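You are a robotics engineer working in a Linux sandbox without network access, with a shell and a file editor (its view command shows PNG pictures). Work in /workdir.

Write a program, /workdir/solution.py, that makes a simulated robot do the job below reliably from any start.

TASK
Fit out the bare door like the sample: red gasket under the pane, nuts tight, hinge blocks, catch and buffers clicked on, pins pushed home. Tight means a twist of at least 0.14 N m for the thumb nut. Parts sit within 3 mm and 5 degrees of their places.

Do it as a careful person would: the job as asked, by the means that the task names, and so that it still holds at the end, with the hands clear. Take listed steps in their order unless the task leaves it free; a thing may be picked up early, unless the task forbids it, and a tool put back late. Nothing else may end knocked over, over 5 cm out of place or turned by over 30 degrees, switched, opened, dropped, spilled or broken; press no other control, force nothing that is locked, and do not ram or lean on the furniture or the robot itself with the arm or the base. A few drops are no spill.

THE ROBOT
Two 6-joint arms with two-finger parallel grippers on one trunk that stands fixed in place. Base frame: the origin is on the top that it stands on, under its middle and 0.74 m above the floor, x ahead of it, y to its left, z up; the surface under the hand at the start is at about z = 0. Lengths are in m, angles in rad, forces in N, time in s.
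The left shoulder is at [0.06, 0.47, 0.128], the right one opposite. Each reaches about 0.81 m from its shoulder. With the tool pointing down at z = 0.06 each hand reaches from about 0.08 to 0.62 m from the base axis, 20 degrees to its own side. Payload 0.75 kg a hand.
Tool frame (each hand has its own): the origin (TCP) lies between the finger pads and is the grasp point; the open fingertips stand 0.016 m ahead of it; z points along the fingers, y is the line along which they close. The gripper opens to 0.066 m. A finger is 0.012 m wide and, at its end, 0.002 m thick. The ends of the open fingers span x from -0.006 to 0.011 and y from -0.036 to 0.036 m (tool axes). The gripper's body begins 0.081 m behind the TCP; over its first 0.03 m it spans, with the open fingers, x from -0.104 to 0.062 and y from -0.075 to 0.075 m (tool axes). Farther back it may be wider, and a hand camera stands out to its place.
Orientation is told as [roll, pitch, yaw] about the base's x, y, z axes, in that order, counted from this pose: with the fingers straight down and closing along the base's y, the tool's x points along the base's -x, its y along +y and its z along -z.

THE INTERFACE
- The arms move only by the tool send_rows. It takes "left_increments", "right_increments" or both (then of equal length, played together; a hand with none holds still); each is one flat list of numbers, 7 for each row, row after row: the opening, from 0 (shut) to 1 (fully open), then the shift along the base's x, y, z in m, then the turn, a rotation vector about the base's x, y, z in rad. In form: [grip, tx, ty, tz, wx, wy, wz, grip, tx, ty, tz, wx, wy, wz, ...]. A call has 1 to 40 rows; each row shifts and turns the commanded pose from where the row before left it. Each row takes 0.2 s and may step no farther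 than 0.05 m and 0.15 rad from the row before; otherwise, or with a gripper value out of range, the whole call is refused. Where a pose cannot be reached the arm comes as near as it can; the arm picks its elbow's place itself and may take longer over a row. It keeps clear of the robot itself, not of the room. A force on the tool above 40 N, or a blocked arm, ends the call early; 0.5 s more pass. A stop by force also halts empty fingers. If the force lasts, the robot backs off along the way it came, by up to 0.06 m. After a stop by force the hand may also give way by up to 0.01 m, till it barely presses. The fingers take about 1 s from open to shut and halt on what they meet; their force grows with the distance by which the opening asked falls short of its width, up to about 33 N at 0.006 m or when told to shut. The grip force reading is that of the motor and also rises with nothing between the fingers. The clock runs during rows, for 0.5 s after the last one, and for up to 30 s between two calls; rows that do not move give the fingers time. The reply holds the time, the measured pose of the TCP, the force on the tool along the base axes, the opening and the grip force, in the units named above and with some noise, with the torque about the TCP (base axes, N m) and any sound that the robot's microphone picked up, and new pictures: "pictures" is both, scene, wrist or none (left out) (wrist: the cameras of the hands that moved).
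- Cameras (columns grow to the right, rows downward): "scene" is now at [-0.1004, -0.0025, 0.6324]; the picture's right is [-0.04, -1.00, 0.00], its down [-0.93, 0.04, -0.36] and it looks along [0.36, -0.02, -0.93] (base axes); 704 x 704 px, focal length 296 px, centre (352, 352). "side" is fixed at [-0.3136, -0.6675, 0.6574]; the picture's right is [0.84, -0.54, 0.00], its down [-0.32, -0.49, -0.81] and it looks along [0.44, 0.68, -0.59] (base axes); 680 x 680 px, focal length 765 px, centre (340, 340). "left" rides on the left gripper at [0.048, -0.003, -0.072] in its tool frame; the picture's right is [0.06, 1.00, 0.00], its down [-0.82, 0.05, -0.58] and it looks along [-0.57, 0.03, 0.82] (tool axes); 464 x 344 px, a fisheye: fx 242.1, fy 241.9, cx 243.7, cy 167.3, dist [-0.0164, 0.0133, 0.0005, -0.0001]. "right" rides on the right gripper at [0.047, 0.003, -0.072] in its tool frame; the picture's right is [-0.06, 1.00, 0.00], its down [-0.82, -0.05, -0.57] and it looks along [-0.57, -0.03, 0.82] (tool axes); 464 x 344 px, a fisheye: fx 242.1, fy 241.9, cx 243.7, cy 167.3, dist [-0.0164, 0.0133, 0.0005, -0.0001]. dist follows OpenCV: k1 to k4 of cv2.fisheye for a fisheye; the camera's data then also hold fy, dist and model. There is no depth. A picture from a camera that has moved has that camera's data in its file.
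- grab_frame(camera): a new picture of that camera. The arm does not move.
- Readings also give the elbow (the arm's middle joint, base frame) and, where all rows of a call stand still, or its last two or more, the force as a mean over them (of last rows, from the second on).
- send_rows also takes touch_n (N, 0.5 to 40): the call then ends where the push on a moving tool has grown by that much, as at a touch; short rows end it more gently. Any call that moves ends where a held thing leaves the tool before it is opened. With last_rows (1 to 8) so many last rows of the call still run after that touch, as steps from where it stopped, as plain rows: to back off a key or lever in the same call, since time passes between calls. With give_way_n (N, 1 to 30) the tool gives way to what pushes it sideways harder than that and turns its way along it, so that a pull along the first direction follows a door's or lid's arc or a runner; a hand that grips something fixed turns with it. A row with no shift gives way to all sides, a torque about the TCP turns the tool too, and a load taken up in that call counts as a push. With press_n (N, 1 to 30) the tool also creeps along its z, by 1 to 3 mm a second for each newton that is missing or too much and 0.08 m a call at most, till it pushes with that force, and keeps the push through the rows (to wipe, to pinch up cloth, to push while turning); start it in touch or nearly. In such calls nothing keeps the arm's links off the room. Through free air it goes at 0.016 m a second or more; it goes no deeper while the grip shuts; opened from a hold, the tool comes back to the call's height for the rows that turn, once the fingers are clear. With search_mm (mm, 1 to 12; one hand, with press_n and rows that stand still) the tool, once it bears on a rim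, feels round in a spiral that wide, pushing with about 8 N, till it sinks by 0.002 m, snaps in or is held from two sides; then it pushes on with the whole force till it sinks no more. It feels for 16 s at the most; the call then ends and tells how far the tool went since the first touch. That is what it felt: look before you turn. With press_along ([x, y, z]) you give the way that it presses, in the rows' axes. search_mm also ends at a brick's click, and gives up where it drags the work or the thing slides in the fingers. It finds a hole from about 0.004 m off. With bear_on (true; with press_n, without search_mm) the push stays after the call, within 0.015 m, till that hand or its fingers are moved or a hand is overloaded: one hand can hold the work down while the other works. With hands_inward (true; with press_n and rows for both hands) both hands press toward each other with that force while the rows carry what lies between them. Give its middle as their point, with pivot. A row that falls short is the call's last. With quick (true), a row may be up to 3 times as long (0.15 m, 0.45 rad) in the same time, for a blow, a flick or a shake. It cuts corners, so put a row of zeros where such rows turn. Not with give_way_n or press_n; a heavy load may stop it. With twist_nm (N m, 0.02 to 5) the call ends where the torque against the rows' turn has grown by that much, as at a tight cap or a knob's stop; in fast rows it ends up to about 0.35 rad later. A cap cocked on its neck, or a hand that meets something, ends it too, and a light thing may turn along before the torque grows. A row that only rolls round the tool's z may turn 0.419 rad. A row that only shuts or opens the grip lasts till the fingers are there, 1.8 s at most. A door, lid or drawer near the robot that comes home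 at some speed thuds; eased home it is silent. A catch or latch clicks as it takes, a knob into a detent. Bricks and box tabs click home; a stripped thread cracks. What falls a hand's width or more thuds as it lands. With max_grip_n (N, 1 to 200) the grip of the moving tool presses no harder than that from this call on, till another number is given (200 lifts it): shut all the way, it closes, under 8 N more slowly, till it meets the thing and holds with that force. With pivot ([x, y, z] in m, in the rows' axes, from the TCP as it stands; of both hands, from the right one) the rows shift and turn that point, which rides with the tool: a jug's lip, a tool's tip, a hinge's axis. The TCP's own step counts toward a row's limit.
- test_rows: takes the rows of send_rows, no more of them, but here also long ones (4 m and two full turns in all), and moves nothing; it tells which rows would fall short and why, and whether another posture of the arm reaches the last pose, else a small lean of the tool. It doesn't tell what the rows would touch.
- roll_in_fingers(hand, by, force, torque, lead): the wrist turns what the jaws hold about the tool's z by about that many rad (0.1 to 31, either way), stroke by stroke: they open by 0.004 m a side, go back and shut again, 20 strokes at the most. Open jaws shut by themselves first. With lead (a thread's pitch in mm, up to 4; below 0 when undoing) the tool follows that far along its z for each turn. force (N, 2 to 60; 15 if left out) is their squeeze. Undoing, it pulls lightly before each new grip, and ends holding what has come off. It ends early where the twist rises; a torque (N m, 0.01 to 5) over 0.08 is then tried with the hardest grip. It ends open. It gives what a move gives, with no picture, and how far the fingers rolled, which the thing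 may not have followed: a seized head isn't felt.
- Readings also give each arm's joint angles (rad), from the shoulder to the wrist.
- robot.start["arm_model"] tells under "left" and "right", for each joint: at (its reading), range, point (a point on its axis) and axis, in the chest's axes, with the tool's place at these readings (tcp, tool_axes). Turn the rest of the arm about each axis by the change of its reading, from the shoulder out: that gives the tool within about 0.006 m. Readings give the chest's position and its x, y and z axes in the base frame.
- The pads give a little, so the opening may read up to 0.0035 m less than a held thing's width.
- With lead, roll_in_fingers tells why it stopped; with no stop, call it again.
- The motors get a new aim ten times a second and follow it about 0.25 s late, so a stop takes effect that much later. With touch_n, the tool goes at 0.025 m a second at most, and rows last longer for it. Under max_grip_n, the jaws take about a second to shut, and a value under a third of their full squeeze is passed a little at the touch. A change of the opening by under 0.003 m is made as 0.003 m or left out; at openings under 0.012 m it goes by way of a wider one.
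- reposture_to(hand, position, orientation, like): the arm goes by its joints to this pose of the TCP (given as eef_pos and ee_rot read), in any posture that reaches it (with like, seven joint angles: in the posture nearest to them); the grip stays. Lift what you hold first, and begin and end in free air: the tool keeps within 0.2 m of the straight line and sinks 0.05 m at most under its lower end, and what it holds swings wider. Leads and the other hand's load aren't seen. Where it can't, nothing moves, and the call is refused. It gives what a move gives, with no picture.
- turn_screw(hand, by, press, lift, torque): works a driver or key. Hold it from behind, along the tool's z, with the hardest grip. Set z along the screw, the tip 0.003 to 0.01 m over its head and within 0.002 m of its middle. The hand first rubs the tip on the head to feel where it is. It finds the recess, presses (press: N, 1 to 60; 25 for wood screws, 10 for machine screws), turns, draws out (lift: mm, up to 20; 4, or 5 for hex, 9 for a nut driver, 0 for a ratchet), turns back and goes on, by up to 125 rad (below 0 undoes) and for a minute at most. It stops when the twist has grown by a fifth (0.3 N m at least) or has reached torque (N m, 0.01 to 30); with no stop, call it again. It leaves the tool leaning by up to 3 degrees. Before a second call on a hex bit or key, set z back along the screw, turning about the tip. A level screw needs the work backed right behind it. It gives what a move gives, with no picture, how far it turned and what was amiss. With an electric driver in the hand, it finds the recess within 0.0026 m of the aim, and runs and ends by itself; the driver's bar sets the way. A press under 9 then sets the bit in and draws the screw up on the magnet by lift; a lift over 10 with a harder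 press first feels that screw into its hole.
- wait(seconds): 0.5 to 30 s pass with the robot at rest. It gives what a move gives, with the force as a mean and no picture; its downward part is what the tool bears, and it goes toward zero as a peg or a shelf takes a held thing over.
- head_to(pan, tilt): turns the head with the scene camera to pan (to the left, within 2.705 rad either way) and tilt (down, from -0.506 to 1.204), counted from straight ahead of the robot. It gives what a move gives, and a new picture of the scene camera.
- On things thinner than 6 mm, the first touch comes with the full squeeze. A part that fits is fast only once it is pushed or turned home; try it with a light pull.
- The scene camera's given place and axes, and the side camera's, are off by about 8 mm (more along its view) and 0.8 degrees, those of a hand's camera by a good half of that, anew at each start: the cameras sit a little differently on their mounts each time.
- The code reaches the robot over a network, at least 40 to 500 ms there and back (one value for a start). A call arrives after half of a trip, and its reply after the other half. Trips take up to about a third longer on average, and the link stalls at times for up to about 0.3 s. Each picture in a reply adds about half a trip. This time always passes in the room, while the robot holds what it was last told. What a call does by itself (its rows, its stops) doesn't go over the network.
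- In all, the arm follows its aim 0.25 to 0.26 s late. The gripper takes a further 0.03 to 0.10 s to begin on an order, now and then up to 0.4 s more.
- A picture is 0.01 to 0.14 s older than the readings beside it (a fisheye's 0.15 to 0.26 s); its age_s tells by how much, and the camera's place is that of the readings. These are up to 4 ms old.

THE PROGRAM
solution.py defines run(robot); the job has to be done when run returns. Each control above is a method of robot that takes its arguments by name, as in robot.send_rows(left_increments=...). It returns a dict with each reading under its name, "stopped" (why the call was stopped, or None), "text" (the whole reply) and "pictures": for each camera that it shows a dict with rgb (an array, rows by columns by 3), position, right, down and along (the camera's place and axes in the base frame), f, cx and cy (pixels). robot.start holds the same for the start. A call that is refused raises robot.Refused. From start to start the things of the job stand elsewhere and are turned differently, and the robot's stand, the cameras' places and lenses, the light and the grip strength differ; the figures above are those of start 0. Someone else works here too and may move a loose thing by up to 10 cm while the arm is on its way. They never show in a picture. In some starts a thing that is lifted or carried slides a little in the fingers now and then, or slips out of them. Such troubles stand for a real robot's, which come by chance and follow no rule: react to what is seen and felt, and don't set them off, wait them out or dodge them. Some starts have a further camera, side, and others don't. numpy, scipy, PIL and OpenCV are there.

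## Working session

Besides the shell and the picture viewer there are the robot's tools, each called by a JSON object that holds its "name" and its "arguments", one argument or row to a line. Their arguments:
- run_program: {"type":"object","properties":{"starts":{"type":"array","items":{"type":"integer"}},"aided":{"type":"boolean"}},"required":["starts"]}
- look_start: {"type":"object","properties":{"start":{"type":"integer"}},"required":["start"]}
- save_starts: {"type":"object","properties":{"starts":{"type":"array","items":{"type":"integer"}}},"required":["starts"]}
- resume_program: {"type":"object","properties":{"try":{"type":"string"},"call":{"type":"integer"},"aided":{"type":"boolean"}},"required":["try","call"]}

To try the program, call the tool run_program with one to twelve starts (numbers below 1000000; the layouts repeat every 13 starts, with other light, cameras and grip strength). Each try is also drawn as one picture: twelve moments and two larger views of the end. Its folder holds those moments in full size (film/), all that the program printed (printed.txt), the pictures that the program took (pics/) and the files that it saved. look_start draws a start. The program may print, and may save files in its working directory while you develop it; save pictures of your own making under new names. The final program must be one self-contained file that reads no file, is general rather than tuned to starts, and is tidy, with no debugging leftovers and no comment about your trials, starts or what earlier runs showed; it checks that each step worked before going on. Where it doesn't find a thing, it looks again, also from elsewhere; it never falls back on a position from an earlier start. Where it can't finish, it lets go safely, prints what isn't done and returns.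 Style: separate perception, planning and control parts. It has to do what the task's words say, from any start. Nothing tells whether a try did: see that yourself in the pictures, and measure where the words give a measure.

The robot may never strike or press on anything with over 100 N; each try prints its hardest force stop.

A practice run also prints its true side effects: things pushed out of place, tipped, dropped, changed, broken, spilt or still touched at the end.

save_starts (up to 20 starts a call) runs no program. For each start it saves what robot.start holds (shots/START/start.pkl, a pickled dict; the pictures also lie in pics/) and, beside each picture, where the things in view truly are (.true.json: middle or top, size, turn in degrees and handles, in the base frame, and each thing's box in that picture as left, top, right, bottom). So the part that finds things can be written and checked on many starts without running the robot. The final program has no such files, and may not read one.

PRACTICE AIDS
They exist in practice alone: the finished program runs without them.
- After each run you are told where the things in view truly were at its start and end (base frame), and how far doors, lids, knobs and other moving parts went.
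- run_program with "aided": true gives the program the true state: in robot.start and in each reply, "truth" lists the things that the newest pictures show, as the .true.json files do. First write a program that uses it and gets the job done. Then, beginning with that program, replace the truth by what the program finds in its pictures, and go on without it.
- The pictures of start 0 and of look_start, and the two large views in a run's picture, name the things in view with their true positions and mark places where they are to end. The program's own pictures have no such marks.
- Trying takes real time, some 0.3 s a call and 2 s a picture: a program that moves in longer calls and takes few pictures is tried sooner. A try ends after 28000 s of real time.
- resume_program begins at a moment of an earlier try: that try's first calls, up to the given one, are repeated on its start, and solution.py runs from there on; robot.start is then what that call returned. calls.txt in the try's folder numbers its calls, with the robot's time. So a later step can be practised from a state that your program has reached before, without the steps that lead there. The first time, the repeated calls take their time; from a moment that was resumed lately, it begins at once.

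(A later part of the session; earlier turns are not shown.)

{"name": "run_program", "arguments": {
  "starts": [136,137,138,139,140,141,142,143,144,145,146,147]
}}

```text
start 136: the program ran to its end; ended at 1769 s after 1017 calls; force stops 0; side effects: none; picture: runs/033_start136/film.png
truly, at the start (base frame, m): bare housing door middle [0.199, 0.06, 0.016], turned -112.0 degrees; window gasket middle [0.289, 0.321, 0.018], turned -97.0 degrees; laser window pane middle [0.373, 0.311, 0.019], turned -97.0 degrees; glazing bar middle [0.007, 0.197, 0.004], turned -94.0 degrees; glazing bar middle [0.154, 0.271, 0.004], turned -101.0 degrees; hinge pin middle [0.349, -0.175, 0.02], turned 87.0 degrees; hinge pin middle [0.387, -0.191, 0.02], turned 75.0 degrees; thumb nut middle [-0.018, -0.175, 0.007], turned -96.0 degrees; thumb nut middle [0.052, -0.199, 0.007], turned -105.0 degrees; thumb nut middle [0.042, -0.257, 0.007], turned -116.0 degrees; thumb nut middle [-0.003, -0.351, 0.007], turned -76.0 degrees; hinge block middle [0.27, -0.173, 0.016], turned -120.0 degrees; hinge block middle [0.149, -0.12, 0.016], turned -125.0 degrees; magnetic catch middle [0.144, -0.255, 0.009], turned -77.0 degrees; rubber buffer middle [0.161, -0.181, 0.009], turned -102.0 degrees; rubber buffer middle [0.207, -0.184, 0.009], turned -120.0 degrees
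truly, at the end (base frame, m): bare housing door middle [0.19, 0.061, 0.016], turned -111.0 degrees; window gasket middle [0.19, 0.06, 0.004], turned -111.0 degrees; laser window pane middle [0.19, 0.061, 0.009], turned -111.0 degrees; glazing bar middle [0.161, 0.071, 0.016], turned -111.0 degrees; glazing bar middle [0.219, 0.05, 0.016], turned -111.0 degrees; hinge pin middle [0.273, 0.135, 0.026], turned 159.0 degrees; hinge pin middle [0.204, -0.05, 0.026], turned -21.0 degrees; thumb nut middle [0.206, 0.016, 0.027], turned -20.0 degrees; thumb nut middle [0.232, 0.084, 0.027], turned 34.0 degrees; thumb nut middle [0.148, 0.038, 0.027], turned 109.0 degrees; thumb nut middle [0.173, 0.105, 0.027], turned 53.0 degrees; hinge block middle [0.273, 0.134, 0.018], turned 69.0 degrees; hinge block middle [0.204, -0.049, 0.018], turned -111.0 degrees; magnetic catch middle [0.136, 0.081, 0.011], turned -111.0 degrees; rubber buffer middle [0.153, -0.037, 0.011], turned 17.0 degrees; rubber buffer middle [0.226, 0.158, 0.011], turned 18.0 degrees
The door is fitted out.

start 137: the program ran to its end; ended at 1751 s after 987 calls; force stops 0; side effects: none; picture: runs/033_start137/film.png
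truly, at the start (base frame, m): bare housing door middle [0.217, 0.053, 0.016], turned -79.0 degrees; window gasket middle [0.211, 0.304, 0.018], turned -79.0 degrees; laser window pane middle [0.293, 0.32, 0.019], turned -79.0 degrees; glazing bar middle [0.005, 0.224, 0.004], turned -88.0 degrees; glazing bar middle [0.046, 0.191, 0.004], turned -92.0 degrees; hinge pin middle [0.284, -0.216, 0.02], turned 107.0 degrees; hinge pin middle [0.325, -0.218, 0.02], turned 95.0 degrees; thumb nut middle [0.02, -0.096, 0.007], turned -90.0 degrees; thumb nut middle [0.061, -0.215, 0.007], turned -86.0 degrees; thumb nut middle [-0.017, -0.194, 0.007], turned -90.0 degrees; thumb nut middle [0.057, -0.268, 0.007], turned -93.0 degrees; hinge block middle [0.171, -0.15, 0.016], turned -99.0 degrees; hinge block middle [0.134, -0.157, 0.016], turned -99.0 degrees; magnetic catch middle [0.203, -0.335, 0.009], turned -111.0 degrees; rubber buffer middle [0.058, -0.15, 0.009], turned -94.0 degrees; rubber buffer middle [0.139, -0.246, 0.009], turned -118.0 degrees
truly, at the end (base frame, m): bare housing door middle [0.205, 0.065, 0.016], turned -84.0 degrees; window gasket middle [0.205, 0.066, 0.004], turned -84.0 degrees; laser window pane middle [0.206, 0.066, 0.009], turned -84.0 degrees; glazing bar middle [0.174, 0.062, 0.016], turned -84.0 degrees; glazing bar middle [0.236, 0.068, 0.016], turned -84.0 degrees; hinge pin middle [0.268, -0.027, 0.026], turned 6.0 degrees; hinge pin middle [0.246, 0.17, 0.026], turned -173.0 degrees; thumb nut middle [0.179, 0.026, 0.027], turned -95.0 degrees; thumb nut middle [0.24, 0.033, 0.027], turned 20.0 degrees; thumb nut middle [0.171, 0.098, 0.027], turned -176.0 degrees; thumb nut middle [0.232, 0.105, 0.027], turned 68.0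 degrees; hinge block middle [0.268, -0.026, 0.018], turned -84.0 degrees; hinge block middle [0.246, 0.169, 0.018], turned -83.0 degrees; magnetic catch middle [0.149, 0.059, 0.011], turned -84.0 degrees; rubber buffer middle [0.194, 0.169, 0.011], turned -31.0 degrees; rubber buffer middle [0.142, 0.163, 0.011], turned -170.0 degrees
The door is fitted out.

start 138: the program ran to its end; ended at 1661 s after 830 calls; force stops 0; side effects: none; picture: runs/033_start138/film.png
truly, at the start (base frame, m): bare housing door middle [0.201, 0.033, 0.016], turned -122.0 degrees; window gasket middle [0.194, 0.303, 0.018], turned -108.0 degrees; laser window pane middle [0.273, 0.277, 0.019], turned -108.0 degrees; glazing bar middle [0.01, 0.211, 0.004], turned -107.0 degrees; glazing bar middle [0.077, 0.305, 0.004], turned -102.0 degrees; hinge pin middle [0.258, -0.259, 0.02], turned 86.0 degrees; hinge pin middle [0.296, -0.276, 0.02], turned 74.0 degrees; thumb nut middle [0.022, -0.103, 0.007], turned -103.0 degrees; thumb nut middle [0.119, -0.151, 0.007], turned -70.0 degrees; thumb nut middle [0.033, -0.255, 0.007], turned -81.0 degrees; thumb nut middle [0.016, -0.294, 0.007], turned -91.0 degrees; hinge block middle [0.153, -0.22, 0.016], turned -57.0 degrees; hinge block middle [0.171, -0.275, 0.016], turned -67.0 degrees; magnetic catch middle [0.183, -0.348, 0.009], turned -64.0 degrees; rubber buffer middle [0.192, -0.171, 0.009], turned -74.0 degrees; rubber buffer middle [-0.017, -0.18, 0.009], turned -113.0 degrees
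truly, at the end (base frame, m): bare housing door middle [0.194, 0.023, 0.016], turned -119.0 degrees; window gasket middle [0.193, 0.023, 0.004], turned -119.0 degrees; laser window pane middle [0.194, 0.024, 0.009], turned -119.0 degrees; glazing bar middle [0.221, 0.009, 0.016], turned -119.0 degrees; glazing bar middle [0.167, 0.038, 0.016], turned -119.0 degrees; hinge pin middle [0.287, 0.084, 0.026], turned -29.0 degrees; hinge pin middle [0.191, -0.089, 0.026], turned -29.0 degrees; thumb nut middle [0.184, 0.069, 0.027], turned -144.0 degrees; thumb nut middle [0.149, 0.006, 0.027], turned 149.0 degrees; thumb nut middle [0.238, 0.039, 0.027], turned 91.0 degrees; thumb nut middle [0.203, -0.024, 0.027], turned 0.0 degrees; hinge block middle [0.286, 0.084, 0.018], turned 61.0 degrees; hinge block middle [0.192, -0.088, 0.018], turned -119.0 degrees; magnetic catch middle [0.144, 0.05, 0.011], turned 62.0 degrees; rubber buffer middle [0.244, 0.114, 0.011], turned 48.0 degrees; rubber buffer middle [0.198, 0.139, 0.011], turned -98.0 degrees
The door is fitted out.

start 139: the program ran to its end; ended at 1765 s after 894 calls; force stops 0; side effects: none; picture: runs/033_start139/film.png
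truly, at the start (base frame, m): bare housing door middle [0.194, 0.028, 0.016], turned -82.0 degrees; window gasket middle [0.218, 0.357, 0.018], turned -97.0 degrees; laser window pane middle [0.302, 0.347, 0.019], turned -97.0 degrees; glazing bar middle [-0.017, 0.337, 0.004], turned -96.0 degrees; glazing bar middle [0.068, 0.259, 0.004], turned -60.0 degrees; hinge pin middle [0.277, -0.197, 0.02], turned 89.0 degrees; hinge pin middle [0.315, -0.211, 0.02], turned 77.0 degrees; thumb nut middle [0.043, -0.085, 0.007], turned -72.0 degrees; thumb nut middle [0.029, -0.158, 0.007], turned -73.0 degrees; thumb nut middle [0.008, -0.213, 0.007], turned -117.0 degrees; thumb nut middle [0.032, -0.255, 0.007], turned -84.0 degrees; hinge block middle [0.147, -0.147, 0.016], turned -105.0 degrees; hinge block middle [0.173, -0.195, 0.016], turned -98.0 degrees; magnetic catch middle [0.263, -0.339, 0.009], turned -59.0 degrees; rubber buffer middle [-0.005, -0.091, 0.009], turned -122.0 degrees; rubber buffer middle [0.091, -0.156, 0.009], turned -101.0 degrees
truly, at the end (base frame, m): bare housing door middle [0.187, 0.02, 0.016], turned -85.0 degrees; window gasket middle [0.188, 0.019, 0.004], turned -85.0 degrees; laser window pane middle [0.187, 0.019, 0.009], turned -85.0 degrees; glazing bar middle [0.218, 0.022, 0.016], turned -85.0 degrees; glazing bar middle [0.156, 0.017, 0.016], turned -85.0 degrees; hinge pin middle [0.23, 0.123, 0.026], turned 5.0 degrees; hinge pin middle [0.248, -0.074, 0.026], turned 6.0 degrees; thumb nut middle [0.215, 0.058, 0.027], turned 46.0 degrees; thumb nut middle [0.153, 0.053, 0.027], turned 82.0 degrees; thumb nut middle [0.16, -0.019, 0.027], turned 69.0 degrees; thumb nut middle [0.221, -0.013, 0.027], turned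 9.0 degrees; hinge block middle [0.23, 0.122, 0.018], turned -85.0 degrees; hinge block middle [0.248, -0.073, 0.018], turned -84.0 degrees; magnetic catch middle [0.13, 0.014, 0.011], turned -85.0 degrees; rubber buffer middle [0.126, 0.118, 0.011], turned -10.0 degrees; rubber buffer middle [0.197, -0.084, 0.011], turned 171.0 degrees
The hinge block at (98, 52) mm on the door: the hinge block is not where it was seen.
The door is fitted out.

start 140: the program ran to its end; ended at 1283 s after 770 calls; force stops 0; side effects: none; picture: runs/033_start140/film.png
truly, at the start (base frame, m): bare housing door middle [0.184, 0.044, 0.016], turned -115.0 degrees; window gasket middle [0.205, 0.355, 0.018], turned -83.0 degrees; laser window pane middle [0.288, 0.366, 0.019], turned -83.0 degrees; glazing bar middle [-0.008, 0.319, 0.004], turned -92.0 degrees; glazing bar middle [0.083, 0.285, 0.004], turned -50.0 degrees; hinge pin middle [0.246, -0.182, 0.02], turned 123.0 degrees; hinge pin middle [0.286, -0.173, 0.02], turned 111.0 degrees; thumb nut middle [0.038, -0.145, 0.007], turned -95.0 degrees; thumb nut middle [0.006, -0.191, 0.007], turned -92.0 degrees; thumb nut middle [0.055, -0.247, 0.007], turned -55.0 degrees; thumb nut middle [0.029, -0.291, 0.007], turned -106.0 degrees; hinge block middle [0.177, -0.163, 0.016], turned -85.0 degrees; hinge block middle [0.163, -0.227, 0.016], turned -112.0 degrees; magnetic catch middle [0.275, -0.313, 0.009], turned -65.0 degrees; rubber buffer middle [-0.004, -0.121, 0.009], turned -57.0 degrees; rubber buffer middle [0.116, -0.158, 0.009], turned -114.0 degrees
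truly, at the end (base frame, m): bare housing door middle [0.182, 0.042, 0.016], turned -115.0 degrees; window gasket middle [0.183, 0.042, 0.004], turned -115.0 degrees; laser window pane middle [0.182, 0.042, 0.009], turned -115.0 degrees; glazing bar middle [0.155, 0.056, 0.016], turned -116.0 degrees; glazing bar middle [0.21, 0.028, 0.016], turned -115.0 degrees; hinge pin middle [0.246, -0.182, 0.02], turned 123.0 degrees; hinge pin middle [0.286, -0.173, 0.02], turned 111.0 degrees; thumb nut middle [0.139, 0.023, 0.027], turned 135.0 degrees; thumb nut middle [0.226, 0.061, 0.027], turned 118.0 degrees; thumb nut middle [0.195, -0.004, 0.027], turned 11.0 degrees; thumb nut middle [0.019, -0.372, 0.007], turned -103.0 degrees; hinge block middle [0.177, -0.163, 0.016], turned -85.0 degrees; hinge block middle [0.163, -0.227, 0.016], turned -112.0 degrees; magnetic catch middle [0.275, -0.313, 0.009], turned -65.0 degrees; rubber buffer middle [-0.004, -0.121, 0.009], turned -57.0 degrees; rubber buffer middle [0.116, -0.158, 0.009], turned -114.0 degrees
The thumb nut at (-36, -31) mm on the door: the thumb nut is not where it was seen.
The thumb nut at (-36, -31) mm on the door: no loose thumb nut is to be found.
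The thumb nut at (-36, -31) mm on the door: no loose thumb nut is to be found.
The thumb nut at (-36, -31) mm on the door: no loose thumb nut is to be found.
The thumb nut at (-36, -31) mm on the door: no loose thumb nut is to be found.
The thumb nut at (-36, -31) mm on the door: no loose thumb nut is to be found.
The thumb nut at (-36, -31) mm on the door: no loose thumb nut is to be found.
The thumb nut at (-36, -31) mm on the door: no loose thumb nut is to be found.
The thumb nut at (-36, -31) mm on the door: no loose thumb nut is to be found.
The thumb nut at (-36, -31) mm on the door: no loose thumb nut is to be found.
The thumb nut at (-36, -31) mm on the door: no loose thumb nut is to be found.
The thumb nut at (-36, -31) mm on the door: no loose thumb nut is to be found.
The thumb nut at (-36, -31) mm on the door: no loose thumb nut is to be found.
The thumb nut at (-36, -31) mm on the door: no loose thumb nut is to be found.
Stopped: the thumb nut at (-36, -31) mm on the door could not be fitted.
Not done: thumb nut at (-36, -31) mm on the door; hinge block at (-98, 52) mm on the door; hinge block at (98, 52) mm on the door; catch at (0, -57) mm on the door; buffer at (104, 0) mm on the door; buffer at (104, -52) mm on the door; buffer at (-104, 0) mm on the door; buffer at (-104, -52) mm on the door; hinge pin at (-80, 52) mm on the door; hinge pin at (80, 52) mm on the door

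start 141: the program ran to its end; ended at 1799 s after 1126 calls; force stops 0; side effects: none; picture: runs/033_start141/film.png
truly, at the start (base frame, m): bare housing door middle [0.166, 0.041, 0.016], turned -73.0 degrees; window gasket middle [0.195, 0.307, 0.018], turned -61.0 degrees; laser window pane middle [0.269, 0.348, 0.019], turned -61.0 degrees; glazing bar middle [-0.008, 0.219, 0.004], turned -86.0 degrees; glazing bar middle [0.051, 0.32, 0.004], turned -106.0 degrees; hinge pin middle [0.247, -0.197, 0.02], turned 106.0 degrees; hinge pin middle [0.288, -0.2, 0.02], turned 94.0 degrees; thumb nut middle [-0.016, -0.152, 0.007], turned -109.0 degrees; thumb nut middle [0.049, -0.13, 0.007], turned -111.0 degrees; thumb nut middle [0.027, -0.219, 0.007], turned -93.0 degrees; thumb nut middle [-0.012, -0.25, 0.007], turned -73.0 degrees; hinge block middle [0.132, -0.176, 0.016], turned -104.0 degrees; hinge block middle [0.185, -0.136, 0.016], turned -116.0 degrees; magnetic catch middle [0.036, -0.313, 0.009], turned -65.0 degrees; rubber buffer middle [0.177, -0.2, 0.009], turned -124.0 degrees; rubber buffer middle [0.078, -0.186, 0.009], turned -74.0 degrees
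truly, at the end (base frame, m): bare housing door middle [0.161, 0.029, 0.016], turned -77.0 degrees; window gasket middle [0.16, 0.029, 0.004], turned -78.0 degrees; laser window pane middle [0.161, 0.029, 0.009], turned -78.0 degrees; glazing bar middle [0.191, 0.036, 0.016], turned -78.0 degrees; glazing bar middle [0.131, 0.023, 0.016], turned -78.0 degrees; hinge pin middle [0.19, 0.137, 0.026], turned -168.0 degrees; hinge pin middle [0.233, -0.057, 0.026], turned 13.0 degrees; thumb nut middle [0.199, 0.0, 0.027], turned -24.0 degrees; thumb nut middle [0.123, 0.057, 0.027], turned -16.0 degrees; thumb nut middle [0.183, 0.071, 0.027], turned -107.0 degrees; thumb nut middle [0.138, -0.013, 0.027], turned -105.0 degrees; hinge block middle [0.233, -0.056, 0.018], turned -77.0 degrees; hinge block middle [0.19, 0.136, 0.018], turned -78.0 degrees; magnetic catch middle [0.105, 0.017, 0.011], turned 102.0 degrees; rubber buffer middle [0.132, -0.084, 0.011], turned 175.0 degrees; rubber buffer middle [0.183, -0.073, 0.011], turned -61.0 degrees
The gasket at (0, 0) mm on the door: the left hand was stopped: stopped in row 21 (left hand): the held thing left the tool; the commanded pose is now the measured one.
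The gasket at (0, 0) mm on the door: the gasket has left the hand.
The door is fitted out.

start 142: the program ran to its end; ended at 1758 s after 1109 calls; force stops 0; side effects: none; picture: runs/033_start142/film.png
truly, at the start (base frame, m): bare housing door middle [0.198, 0.048, 0.016], turned -94.0 degrees; window gasket middle [0.261, 0.327, 0.018], turned -67.0 degrees; laser window pane middle [0.339, 0.36, 0.019], turned -67.0 degrees; glazing bar middle [0.127, 0.271, 0.004], turned -88.0 degrees; glazing bar middle [0.057, 0.183, 0.004], turned -72.0 degrees; hinge pin middle [0.234, -0.193, 0.02], turned 134.0 degrees; hinge pin middle [0.272, -0.176, 0.02], turned 122.0 degrees; thumb nut middle [0.081, -0.096, 0.007], turned -68.0 degrees; thumb nut middle [0.026, -0.106, 0.007], turned -104.0 degrees; thumb nut middle [0.036, -0.185, 0.007], turned -86.0 degrees; thumb nut middle [0.049, -0.336, 0.007], turned -88.0 degrees; hinge block middle [0.152, -0.194, 0.016], turned -103.0 degrees; hinge block middle [0.151, -0.24, 0.016], turned -102.0 degrees; magnetic catch middle [0.132, -0.361, 0.009], turned -71.0 degrees; rubber buffer middle [0.062, -0.058, 0.009], turned -107.0 degrees; rubber buffer middle [-0.006, -0.155, 0.009], turned -62.0 degrees
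truly, at the end (base frame, m): bare housing door middle [0.193, 0.061, 0.016], turned -97.0 degrees; window gasket middle [0.193, 0.06, 0.004], turned -97.0 degrees; laser window pane middle [0.193, 0.061, 0.009], turned -97.0 degrees; glazing bar middle [0.223, 0.058, 0.016], turned -97.0 degrees; glazing bar middle [0.162, 0.064, 0.016], turned -97.0 degrees; hinge pin middle [0.233, -0.044, 0.026], turned 174.0 degrees; hinge pin middle [0.256, 0.153, 0.026], turned -7.0 degrees; thumb nut middle [0.228, 0.093, 0.027], turned -46.0 degrees; thumb nut middle [0.166, 0.1, 0.027], turned -113.0 degrees; thumb nut middle [0.158, 0.029, 0.027], turned 29.0 degrees; thumb nut middle [0.219, 0.021, 0.027], turned -106.0 degrees; hinge block middle [0.233, -0.043, 0.018], turned -97.0 degrees; hinge block middle [0.256, 0.152, 0.018], turned 83.0 degrees; magnetic catch middle [0.136, 0.067, 0.011], turned 83.0 degrees; rubber buffer middle [0.154, 0.17, 0.011], turned -69.0 degrees; rubber buffer middle [0.205, 0.164, 0.011], turned 20.0 degrees
The door is fitted out.

start 143: the program ran to its end; ended at 1951 s after 1113 calls; force stops 0; side effects: none; picture: runs/033_start143/film.png
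truly, at the start (base frame, m): bare housing door middle [0.207, -0.029, 0.016], turned -96.0 degrees; window gasket middle [0.308, 0.232, 0.018], turned -62.0 degrees; laser window pane middle [0.382, 0.272, 0.019], turned -62.0 degrees; glazing bar middle [0.019, 0.29, 0.004], turned -99.0 degrees; glazing bar middle [0.138, 0.234, 0.004], turned -97.0 degrees; hinge pin middle [0.297, -0.264, 0.02], turned 106.0 degrees; hinge pin middle [0.339, -0.267, 0.02], turned 94.0 degrees; thumb nut middle [-0.011, -0.111, 0.007], turned -58.0 degrees; thumb nut middle [0.054, -0.254, 0.007], turned -83.0 degrees; thumb nut middle [0.057, -0.203, 0.007], turned -127.0 degrees; thumb nut middle [-0.004, -0.26, 0.007], turned -123.0 degrees; hinge block middle [0.061, -0.106, 0.016], turned -89.0 degrees; hinge block middle [0.161, -0.287, 0.016], turned -116.0 degrees; magnetic catch middle [0.141, -0.368, 0.009], turned -59.0 degrees; rubber buffer middle [0.126, -0.227, 0.009], turned -89.0 degrees; rubber buffer middle [0.102, -0.271, 0.009], turned -64.0 degrees
truly, at the end (base frame, m): bare housing door middle [0.19, -0.046, 0.016], turned -100.0 degrees; window gasket middle [0.191, -0.046, 0.004], turned -100.0 degrees; laser window pane middle [0.19, -0.046, 0.009], turned -100.0 degrees; glazing bar middle [0.16, -0.041, 0.016], turned -100.0 degrees; glazing bar middle [0.221, -0.051, 0.016], turned -100.0 degrees; hinge pin middle [0.258, 0.043, 0.026], turned 170.0 degrees; hinge pin middle [0.225, -0.152, 0.026], turned -9.0 degrees; thumb nut middle [0.166, -0.005, 0.027], turned -107.0 degrees; thumb nut middle [0.154, -0.076, 0.027], turned -100.0 degrees; thumb nut middle [0.227, -0.015, 0.027], turned -138.0 degrees; thumb nut middle [0.215, -0.086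, 0.027], turned -29.0 degrees; hinge block middle [0.258, 0.042, 0.018], turned -100.0 degrees; hinge block middle [0.225, -0.151, 0.018], turned -100.0 degrees; magnetic catch middle [0.134, -0.036, 0.011], turned 81.0 degrees; rubber buffer middle [0.173, -0.148, 0.011], turned 177.0 degrees; rubber buffer middle [0.208, 0.057, 0.011], turned -165.0 degrees
The door is fitted out.

start 144: the program ran to its end; ended at 1960 s after 1187 calls; force stops 0; side effects: none; picture: runs/033_start144/film.png
truly, at the start (base frame, m): bare housing door middle [0.194, 0.075, 0.016], turned -111.0 degrees; window gasket middle [0.233, 0.345, 0.018], turned -91.0 degrees; laser window pane middle [0.317, 0.343, 0.019], turned -91.0 degrees; glazing bar middle [0.01, 0.279, 0.004], turned -107.0 degrees; glazing bar middle [0.124, 0.332, 0.004], turned -63.0 degrees; hinge pin middle [0.248, -0.2, 0.02], turned 70.0 degrees; hinge pin middle [0.28, -0.226, 0.02], turned 58.0 degrees; thumb nut middle [0.047, -0.167, 0.007], turned -96.0 degrees; thumb nut middle [0.049, -0.08, 0.007], turned -113.0 degrees; thumb nut middle [0.041, -0.209, 0.007], turned -115.0 degrees; thumb nut middle [0.028, -0.311, 0.007], turned -110.0 degrees; hinge block middle [0.236, -0.096, 0.016], turned -83.0 degrees; hinge block middle [0.153, -0.207, 0.016], turned -87.0 degrees; magnetic catch middle [0.149, -0.34, 0.009], turned -97.0 degrees; rubber buffer middle [0.105, -0.095, 0.009], turned -55.0 degrees; rubber buffer middle [0.091, -0.222, 0.009], turned -83.0 degrees
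truly, at the end (base frame, m): bare housing door middle [0.19, 0.072, 0.016], turned -116.0 degrees; window gasket middle [0.191, 0.072, 0.004], turned -116.0 degrees; laser window pane middle [0.19, 0.072, 0.009], turned -116.0 degrees; glazing bar middle [0.218, 0.059, 0.016], turned -117.0 degrees; glazing bar middle [0.163, 0.086, 0.016], turned -117.0 degrees; hinge pin middle [0.193, -0.04, 0.026], turned 154.0 degrees; hinge pin middle [0.28, 0.138, 0.026], turned -27.0 degrees; thumb nut middle [0.234, 0.091, 0.027], turned 129.0 degrees; thumb nut middle [0.178, 0.118, 0.027], turned -174.0 degrees; thumb nut middle [0.202, 0.026, 0.027], turned -140.0 degrees; thumb nut middle [0.146, 0.053, 0.027], turned 54.0 degrees; hinge block middle [0.193, -0.039, 0.018], turned -116.0 degrees; hinge block middle [0.28, 0.137, 0.018], turned 63.0 degrees; magnetic catch middle [0.139, 0.097, 0.011], turned -117.0 degrees; rubber buffer middle [0.097, 0.002, 0.011], turned 24.0 degrees; rubber buffer middle [0.144, -0.021, 0.011], turned -103.0 degrees
The thumb nut at (36, -31) mm on the door: the thumb nut is not where it was seen.
The door is fitted out.

start 145: the program ran to its end; ended at 1998 s after 1038 calls; force stops 0; side effects: none; picture: runs/033_start145/film.png
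truly, at the start (base frame, m): bare housing door middle [0.177, 0.019, 0.016], turned -71.0 degrees; window gasket middle [0.174, 0.273, 0.018], turned -97.0 degrees; laser window pane middle [0.257, 0.262, 0.019], turned -97.0 degrees; glazing bar middle [0.005, 0.163, 0.004], turned -100.0 degrees; glazing bar middle [0.092, 0.256, 0.004], turned -95.0 degrees; hinge pin middle [0.291, -0.256, 0.02], turned 118.0 degrees; hinge pin middle [0.332, -0.25, 0.02], turned 106.0 degrees; thumb nut middle [0.03, -0.164, 0.007], turned -88.0 degrees; thumb nut middle [0.003, -0.247, 0.007], turned -105.0 degrees; thumb nut middle [0.06, -0.219, 0.007], turned -75.0 degrees; thumb nut middle [-0.013, -0.293, 0.007], turned -64.0 degrees; hinge block middle [0.202, -0.168, 0.016], turned -113.0 degrees; hinge block middle [0.216, -0.302, 0.016], turned -86.0 degrees; magnetic catch middle [0.169, -0.273, 0.009], turned -75.0 degrees; rubber buffer middle [0.018, -0.079, 0.009], turned -99.0 degrees; rubber buffer middle [0.122, -0.178, 0.009], turned -109.0 degrees
truly, at the end (base frame, m): bare housing door middle [0.172, 0.014, 0.016], turned -73.0 degrees; window gasket middle [0.172, 0.014, 0.004], turned -74.0 degrees; laser window pane middle [0.171, 0.015, 0.009], turned -74.0 degrees; glazing bar middle [0.202, 0.023, 0.016], turned -73.0 degrees; glazing bar middle [0.142, 0.005, 0.016], turned -74.0 degrees; hinge pin middle [0.25, -0.065, 0.026], turned -163.0 degrees; hinge pin middle [0.193, 0.124, 0.026], turned -164.0 degrees; thumb nut middle [0.212, -0.011, 0.027], turned 13.0 degrees; thumb nut middle [0.132, 0.04, 0.027], turned -131.0 degrees; thumb nut middle [0.152, -0.029, 0.027], turned -108.0 degrees; thumb nut middle [0.191, 0.058, 0.027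], turned -118.0 degrees; hinge block middle [0.249, -0.065, 0.018], turned -74.0 degrees; hinge block middle [0.193, 0.123, 0.018], turned 106.0 degrees; magnetic catch middle [0.117, -0.002, 0.011], turned -73.0 degrees; rubber buffer middle [0.142, 0.114, 0.011], turned 66.0 degrees; rubber buffer middle [0.152, -0.1, 0.011], turned -43.0 degrees
The door is fitted out.

start 146: the program ran to its end; ended at 1846 s after 1170 calls; force stops 0; side effects: none; picture: runs/033_start146/film.png
truly, at the start (base frame, m): bare housing door middle [0.185, 0.094, 0.016], turned -100.0 degrees; window gasket middle [0.264, 0.327, 0.018], turned -85.0 degrees; laser window pane middle [0.347, 0.334, 0.019], turned -85.0 degrees; glazing bar middle [0.012, 0.209, 0.004], turned -78.0 degrees; glazing bar middle [0.094, 0.311, 0.004], turned -113.0 degrees; hinge pin middle [0.355, -0.178, 0.02], turned 89.0 degrees; hinge pin middle [0.394, -0.192, 0.02], turned 77.0 degrees; thumb nut middle [-0.01, -0.096, 0.007], turned -108.0 degrees; thumb nut middle [0.047, -0.098, 0.007], turned -75.0 degrees; thumb nut middle [0.028, -0.145, 0.007], turned -57.0 degrees; thumb nut middle [0.059, -0.224, 0.007], turned -106.0 degrees; hinge block middle [0.261, -0.12, 0.016], turned -86.0 degrees; hinge block middle [0.102, -0.114, 0.016], turned -78.0 degrees; magnetic catch middle [0.153, -0.221, 0.009], turned -93.0 degrees; rubber buffer middle [0.139, -0.09, 0.009], turned -57.0 degrees; rubber buffer middle [0.082, -0.181, 0.009], turned -92.0 degrees
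truly, at the end (base frame, m): bare housing door middle [0.176, 0.095, 0.016], turned -102.0 degrees; window gasket middle [0.176, 0.096, 0.004], turned -102.0 degrees; laser window pane middle [0.176, 0.096, 0.009], turned -102.0 degrees; glazing bar middle [0.146, 0.101, 0.016], turned 77.0 degrees; glazing bar middle [0.207, 0.088, 0.016], turned -102.0 degrees; hinge pin middle [0.247, 0.181, 0.026], turned 168.0 degrees; hinge pin middle [0.206, -0.012, 0.026], turned 168.0 degrees; thumb nut middle [0.214, 0.124, 0.027], turned -95.0 degrees; thumb nut middle [0.153, 0.137, 0.027], turned -80.0 degrees; thumb nut middle [0.138, 0.066, 0.027], turned -86.0 degrees; thumb nut middle [0.199, 0.054, 0.027], turned 2.0 degrees; hinge block middle [0.206, -0.011, 0.018], turned -102.0 degrees; hinge block middle [0.247, 0.18, 0.018], turned 78.0 degrees; magnetic catch middle [0.12, 0.107, 0.011], turned -102.0 degrees; rubber buffer middle [0.198, 0.197, 0.011], turned 62.0 degrees; rubber buffer middle [0.154, -0.006, 0.011], turned -106.0 degrees
The glazing bar at (0, -31) mm on the door: the left hand was stopped: stopped in row 5 (left hand): the held thing left the tool; the commanded pose is now the measured one.
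The glazing bar at (0, -31) mm on the door: the glazing bar has left the hand.
The thumb nut at (-36, -31) mm on the door: the right hand falls short.
The door is fitted out.

start 147: the program ran to its end; ended at 1933 s after 1391 calls; force stops 0; side effects: none; picture: runs/033_start147/film.png
truly, at the start (base frame, m): bare housing door middle [0.151, 0.055, 0.016], turned -98.0 degrees; window gasket middle [0.231, 0.344, 0.018], turned -115.0 degrees; laser window pane middle [0.307, 0.308, 0.019], turned -115.0 degrees; glazing bar middle [0.014, 0.3, 0.004], turned -120.0 degrees; glazing bar middle [0.092, 0.283, 0.004], turned -99.0 degrees; hinge pin middle [0.335, -0.18, 0.02], turned 64.0 degrees; hinge pin middle [0.364, -0.209, 0.02], turned 52.0 degrees; thumb nut middle [0.007, -0.105, 0.007], turned -89.0 degrees; thumb nut middle [0.053, -0.116, 0.007], turned -79.0 degrees; thumb nut middle [-0.002, -0.158, 0.007], turned -116.0 degrees; thumb nut middle [-0.007, -0.321, 0.007], turned -84.0 degrees; hinge block middle [0.293, -0.094, 0.016], turned -91.0 degrees; hinge block middle [0.191, -0.191, 0.016], turned -103.0 degrees; magnetic catch middle [0.149, -0.247, 0.009], turned -112.0 degrees; rubber buffer middle [0.033, -0.067, 0.009], turned -82.0 degrees; rubber buffer middle [0.076, -0.221, 0.009], turned -125.0 degrees
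truly, at the end (base frame, m): bare housing door middle [0.145, 0.058, 0.016], turned -108.0 degrees; window gasket middle [0.145, 0.059, 0.004], turned -108.0 degrees; laser window pane middle [0.145, 0.059, 0.009], turned -108.0 degrees; glazing bar middle [0.116, 0.067, 0.016], turned -108.0 degrees; glazing bar middle [0.175, 0.048, 0.016], turned -108.0 degrees; hinge pin middle [0.335, -0.18, 0.02], turned 64.0 degrees; hinge pin middle [0.364, -0.209, 0.02], turned 52.0 degrees; thumb nut middle [0.186, 0.083, 0.027], turned 60.0 degrees; thumb nut middle [0.164, 0.014, 0.027], turned 59.0 degrees; thumb nut middle [0.127, 0.102, 0.027], turned -116.0 degrees; thumb nut middle [0.105, 0.034, 0.027], turned 166.0 degrees; hinge block middle [0.164, -0.051, 0.018], turned -108.0 degrees; hinge block middle [0.225, 0.135, 0.018], turned 72.0 degrees; magnetic catch middle [0.091, 0.076, 0.011], turned 71.0 degrees; rubber buffer middle [0.033, -0.067, 0.009], turned -82.0 degrees; rubber buffer middle [0.076, -0.221, 0.009], turned -125.0 degrees
The buffer at (104, -52) mm on the door: the right hand cannot get there.
The buffer at (104, -52) mm on the door: a move was refused: 33 is not a number from 1 to 30.
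The buffer at (104, -52) mm on the door: a move was refused: 33 is not a number from 1 to 30.
The buffer at (104, -52) mm on the door: a move was refused: 33 is not a number from 1 to 30.
The buffer at (104, -52) mm on the door: a move was refused: 33 is not a number from 1 to 30.
The buffer at (104, -52) mm on the door: a move was refused: 33 is not a number from 1 to 30.
The buffer at (104, -52) mm on the door: a move was refused: 33 is not a number from 1 to 30.
The buffer at (104, -52) mm on the door: a move was refused: 33 is not a number from 1 to 30.
The buffer at (104, -52) mm on the door: a move was refused: 33 is not a number from 1 to 30.
The buffer at (104, -52) mm on the door: a move was refused: 33 is not a number from 1 to 30.
The buffer at (104, -52) mm on the door: a move was refused: 33 is not a number from 1 to 30.
The buffer at (104, -52) mm on the door: a move was refused: 33 is not a number from 1 to 30.
The buffer at (104, -52) mm on the door: a move was refused: 33 is not a number from 1 to 30.
The buffer at (104, -52) mm on the door: a move was refused: 33 is not a number from 1 to 30.
Stopped: the buffer at (104, -52) mm on the door could not be fitted.
Not done: buffer at (104, -52) mm on the door; buffer at (-104, 0) mm on the door; buffer at (-104, -52) mm on the door; hinge pin at (-80, 52) mm on the door; hinge pin at (80, 52) mm on the door
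```

```bash
cd /workdir; ls; ls src runs | head -150; wc -l src/*.py
```

```text
exp
old
pics
py
runs
shots
solution.py
src
start0
tools
view
runs:
002_start0
003_start0
003_start1
003_start2
004_start0
004_start15
004_start18
004_start25
004_start7
004_start9
005_start0
005_start1
005_start2
005_start3
005_start4
005_start5
006_start0
006_start1
006_start2
006_start4
006_start5
006_start7
007_start0
007_start1
007_start2
007_start3
008_start0
008_start1
008_start2
009_start0
009_start1
009_start2
009_start3
009_start4
009_start5
010_start0
010_start1
010_start2
010_start3
010_start4
010_start5
011_start2
011_start20
011_start21
011_start22
011_start23
011_start24
011_start26
011_start27
012_start26
012_start27
013_start29
013_start30
013_start31
013_start32
013_start38
013_start40
014_start38
015_start31
015_start38
016_start41
016_start42
016_start43
016_start44
016_start45
016_start46
016_start47
016_start48
016_start49
016_start50
016_start51
016_start53
017_start41
017_start42
017_start43
017_start44
017_start45
017_start46
017_start47
017_start48
017_start49
017_start50
017_start51
017_start53
018_start26
018_start42
018_start43
018_start44
018_start45
018_start46
018_start47
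018_start48
018_start50
018_start53
019_start41
019_start43
019_start45
019_start46
019_start47
019_start50
019_start53
019_start55
019_start57
019_start61
020_start39
020_start40
020_start41
020_start42
020_start43
020_start44
020_start45
020_start46
020_start47
020_start48
021_start42
021_start43
021_start45
021_start46
021_start53
021_start65
021_start67
021_start70
021_start73
021_start74
021_start75
021_start76
022_start75
023_start75
024_start75
025_start53
026_start100
026_start101
026_start102
026_start103
026_start104
026_start105
026_start106
026_start107
026_start108
026_start109
026_start110
026_start111
027_start109
028_start112
028_start113
028_start114
028_start115
028_start116
028_start117
   230 src/10_base.py
   295 src/20_view.py
   124 src/30_calib.py
   188 src/35_parts.py
   266 src/40_plan.py
   324 src/50_control.py
   180 src/60_skills.py
   602 src/65_fitter.py
   138 src/70_job.py
  2347 total
```

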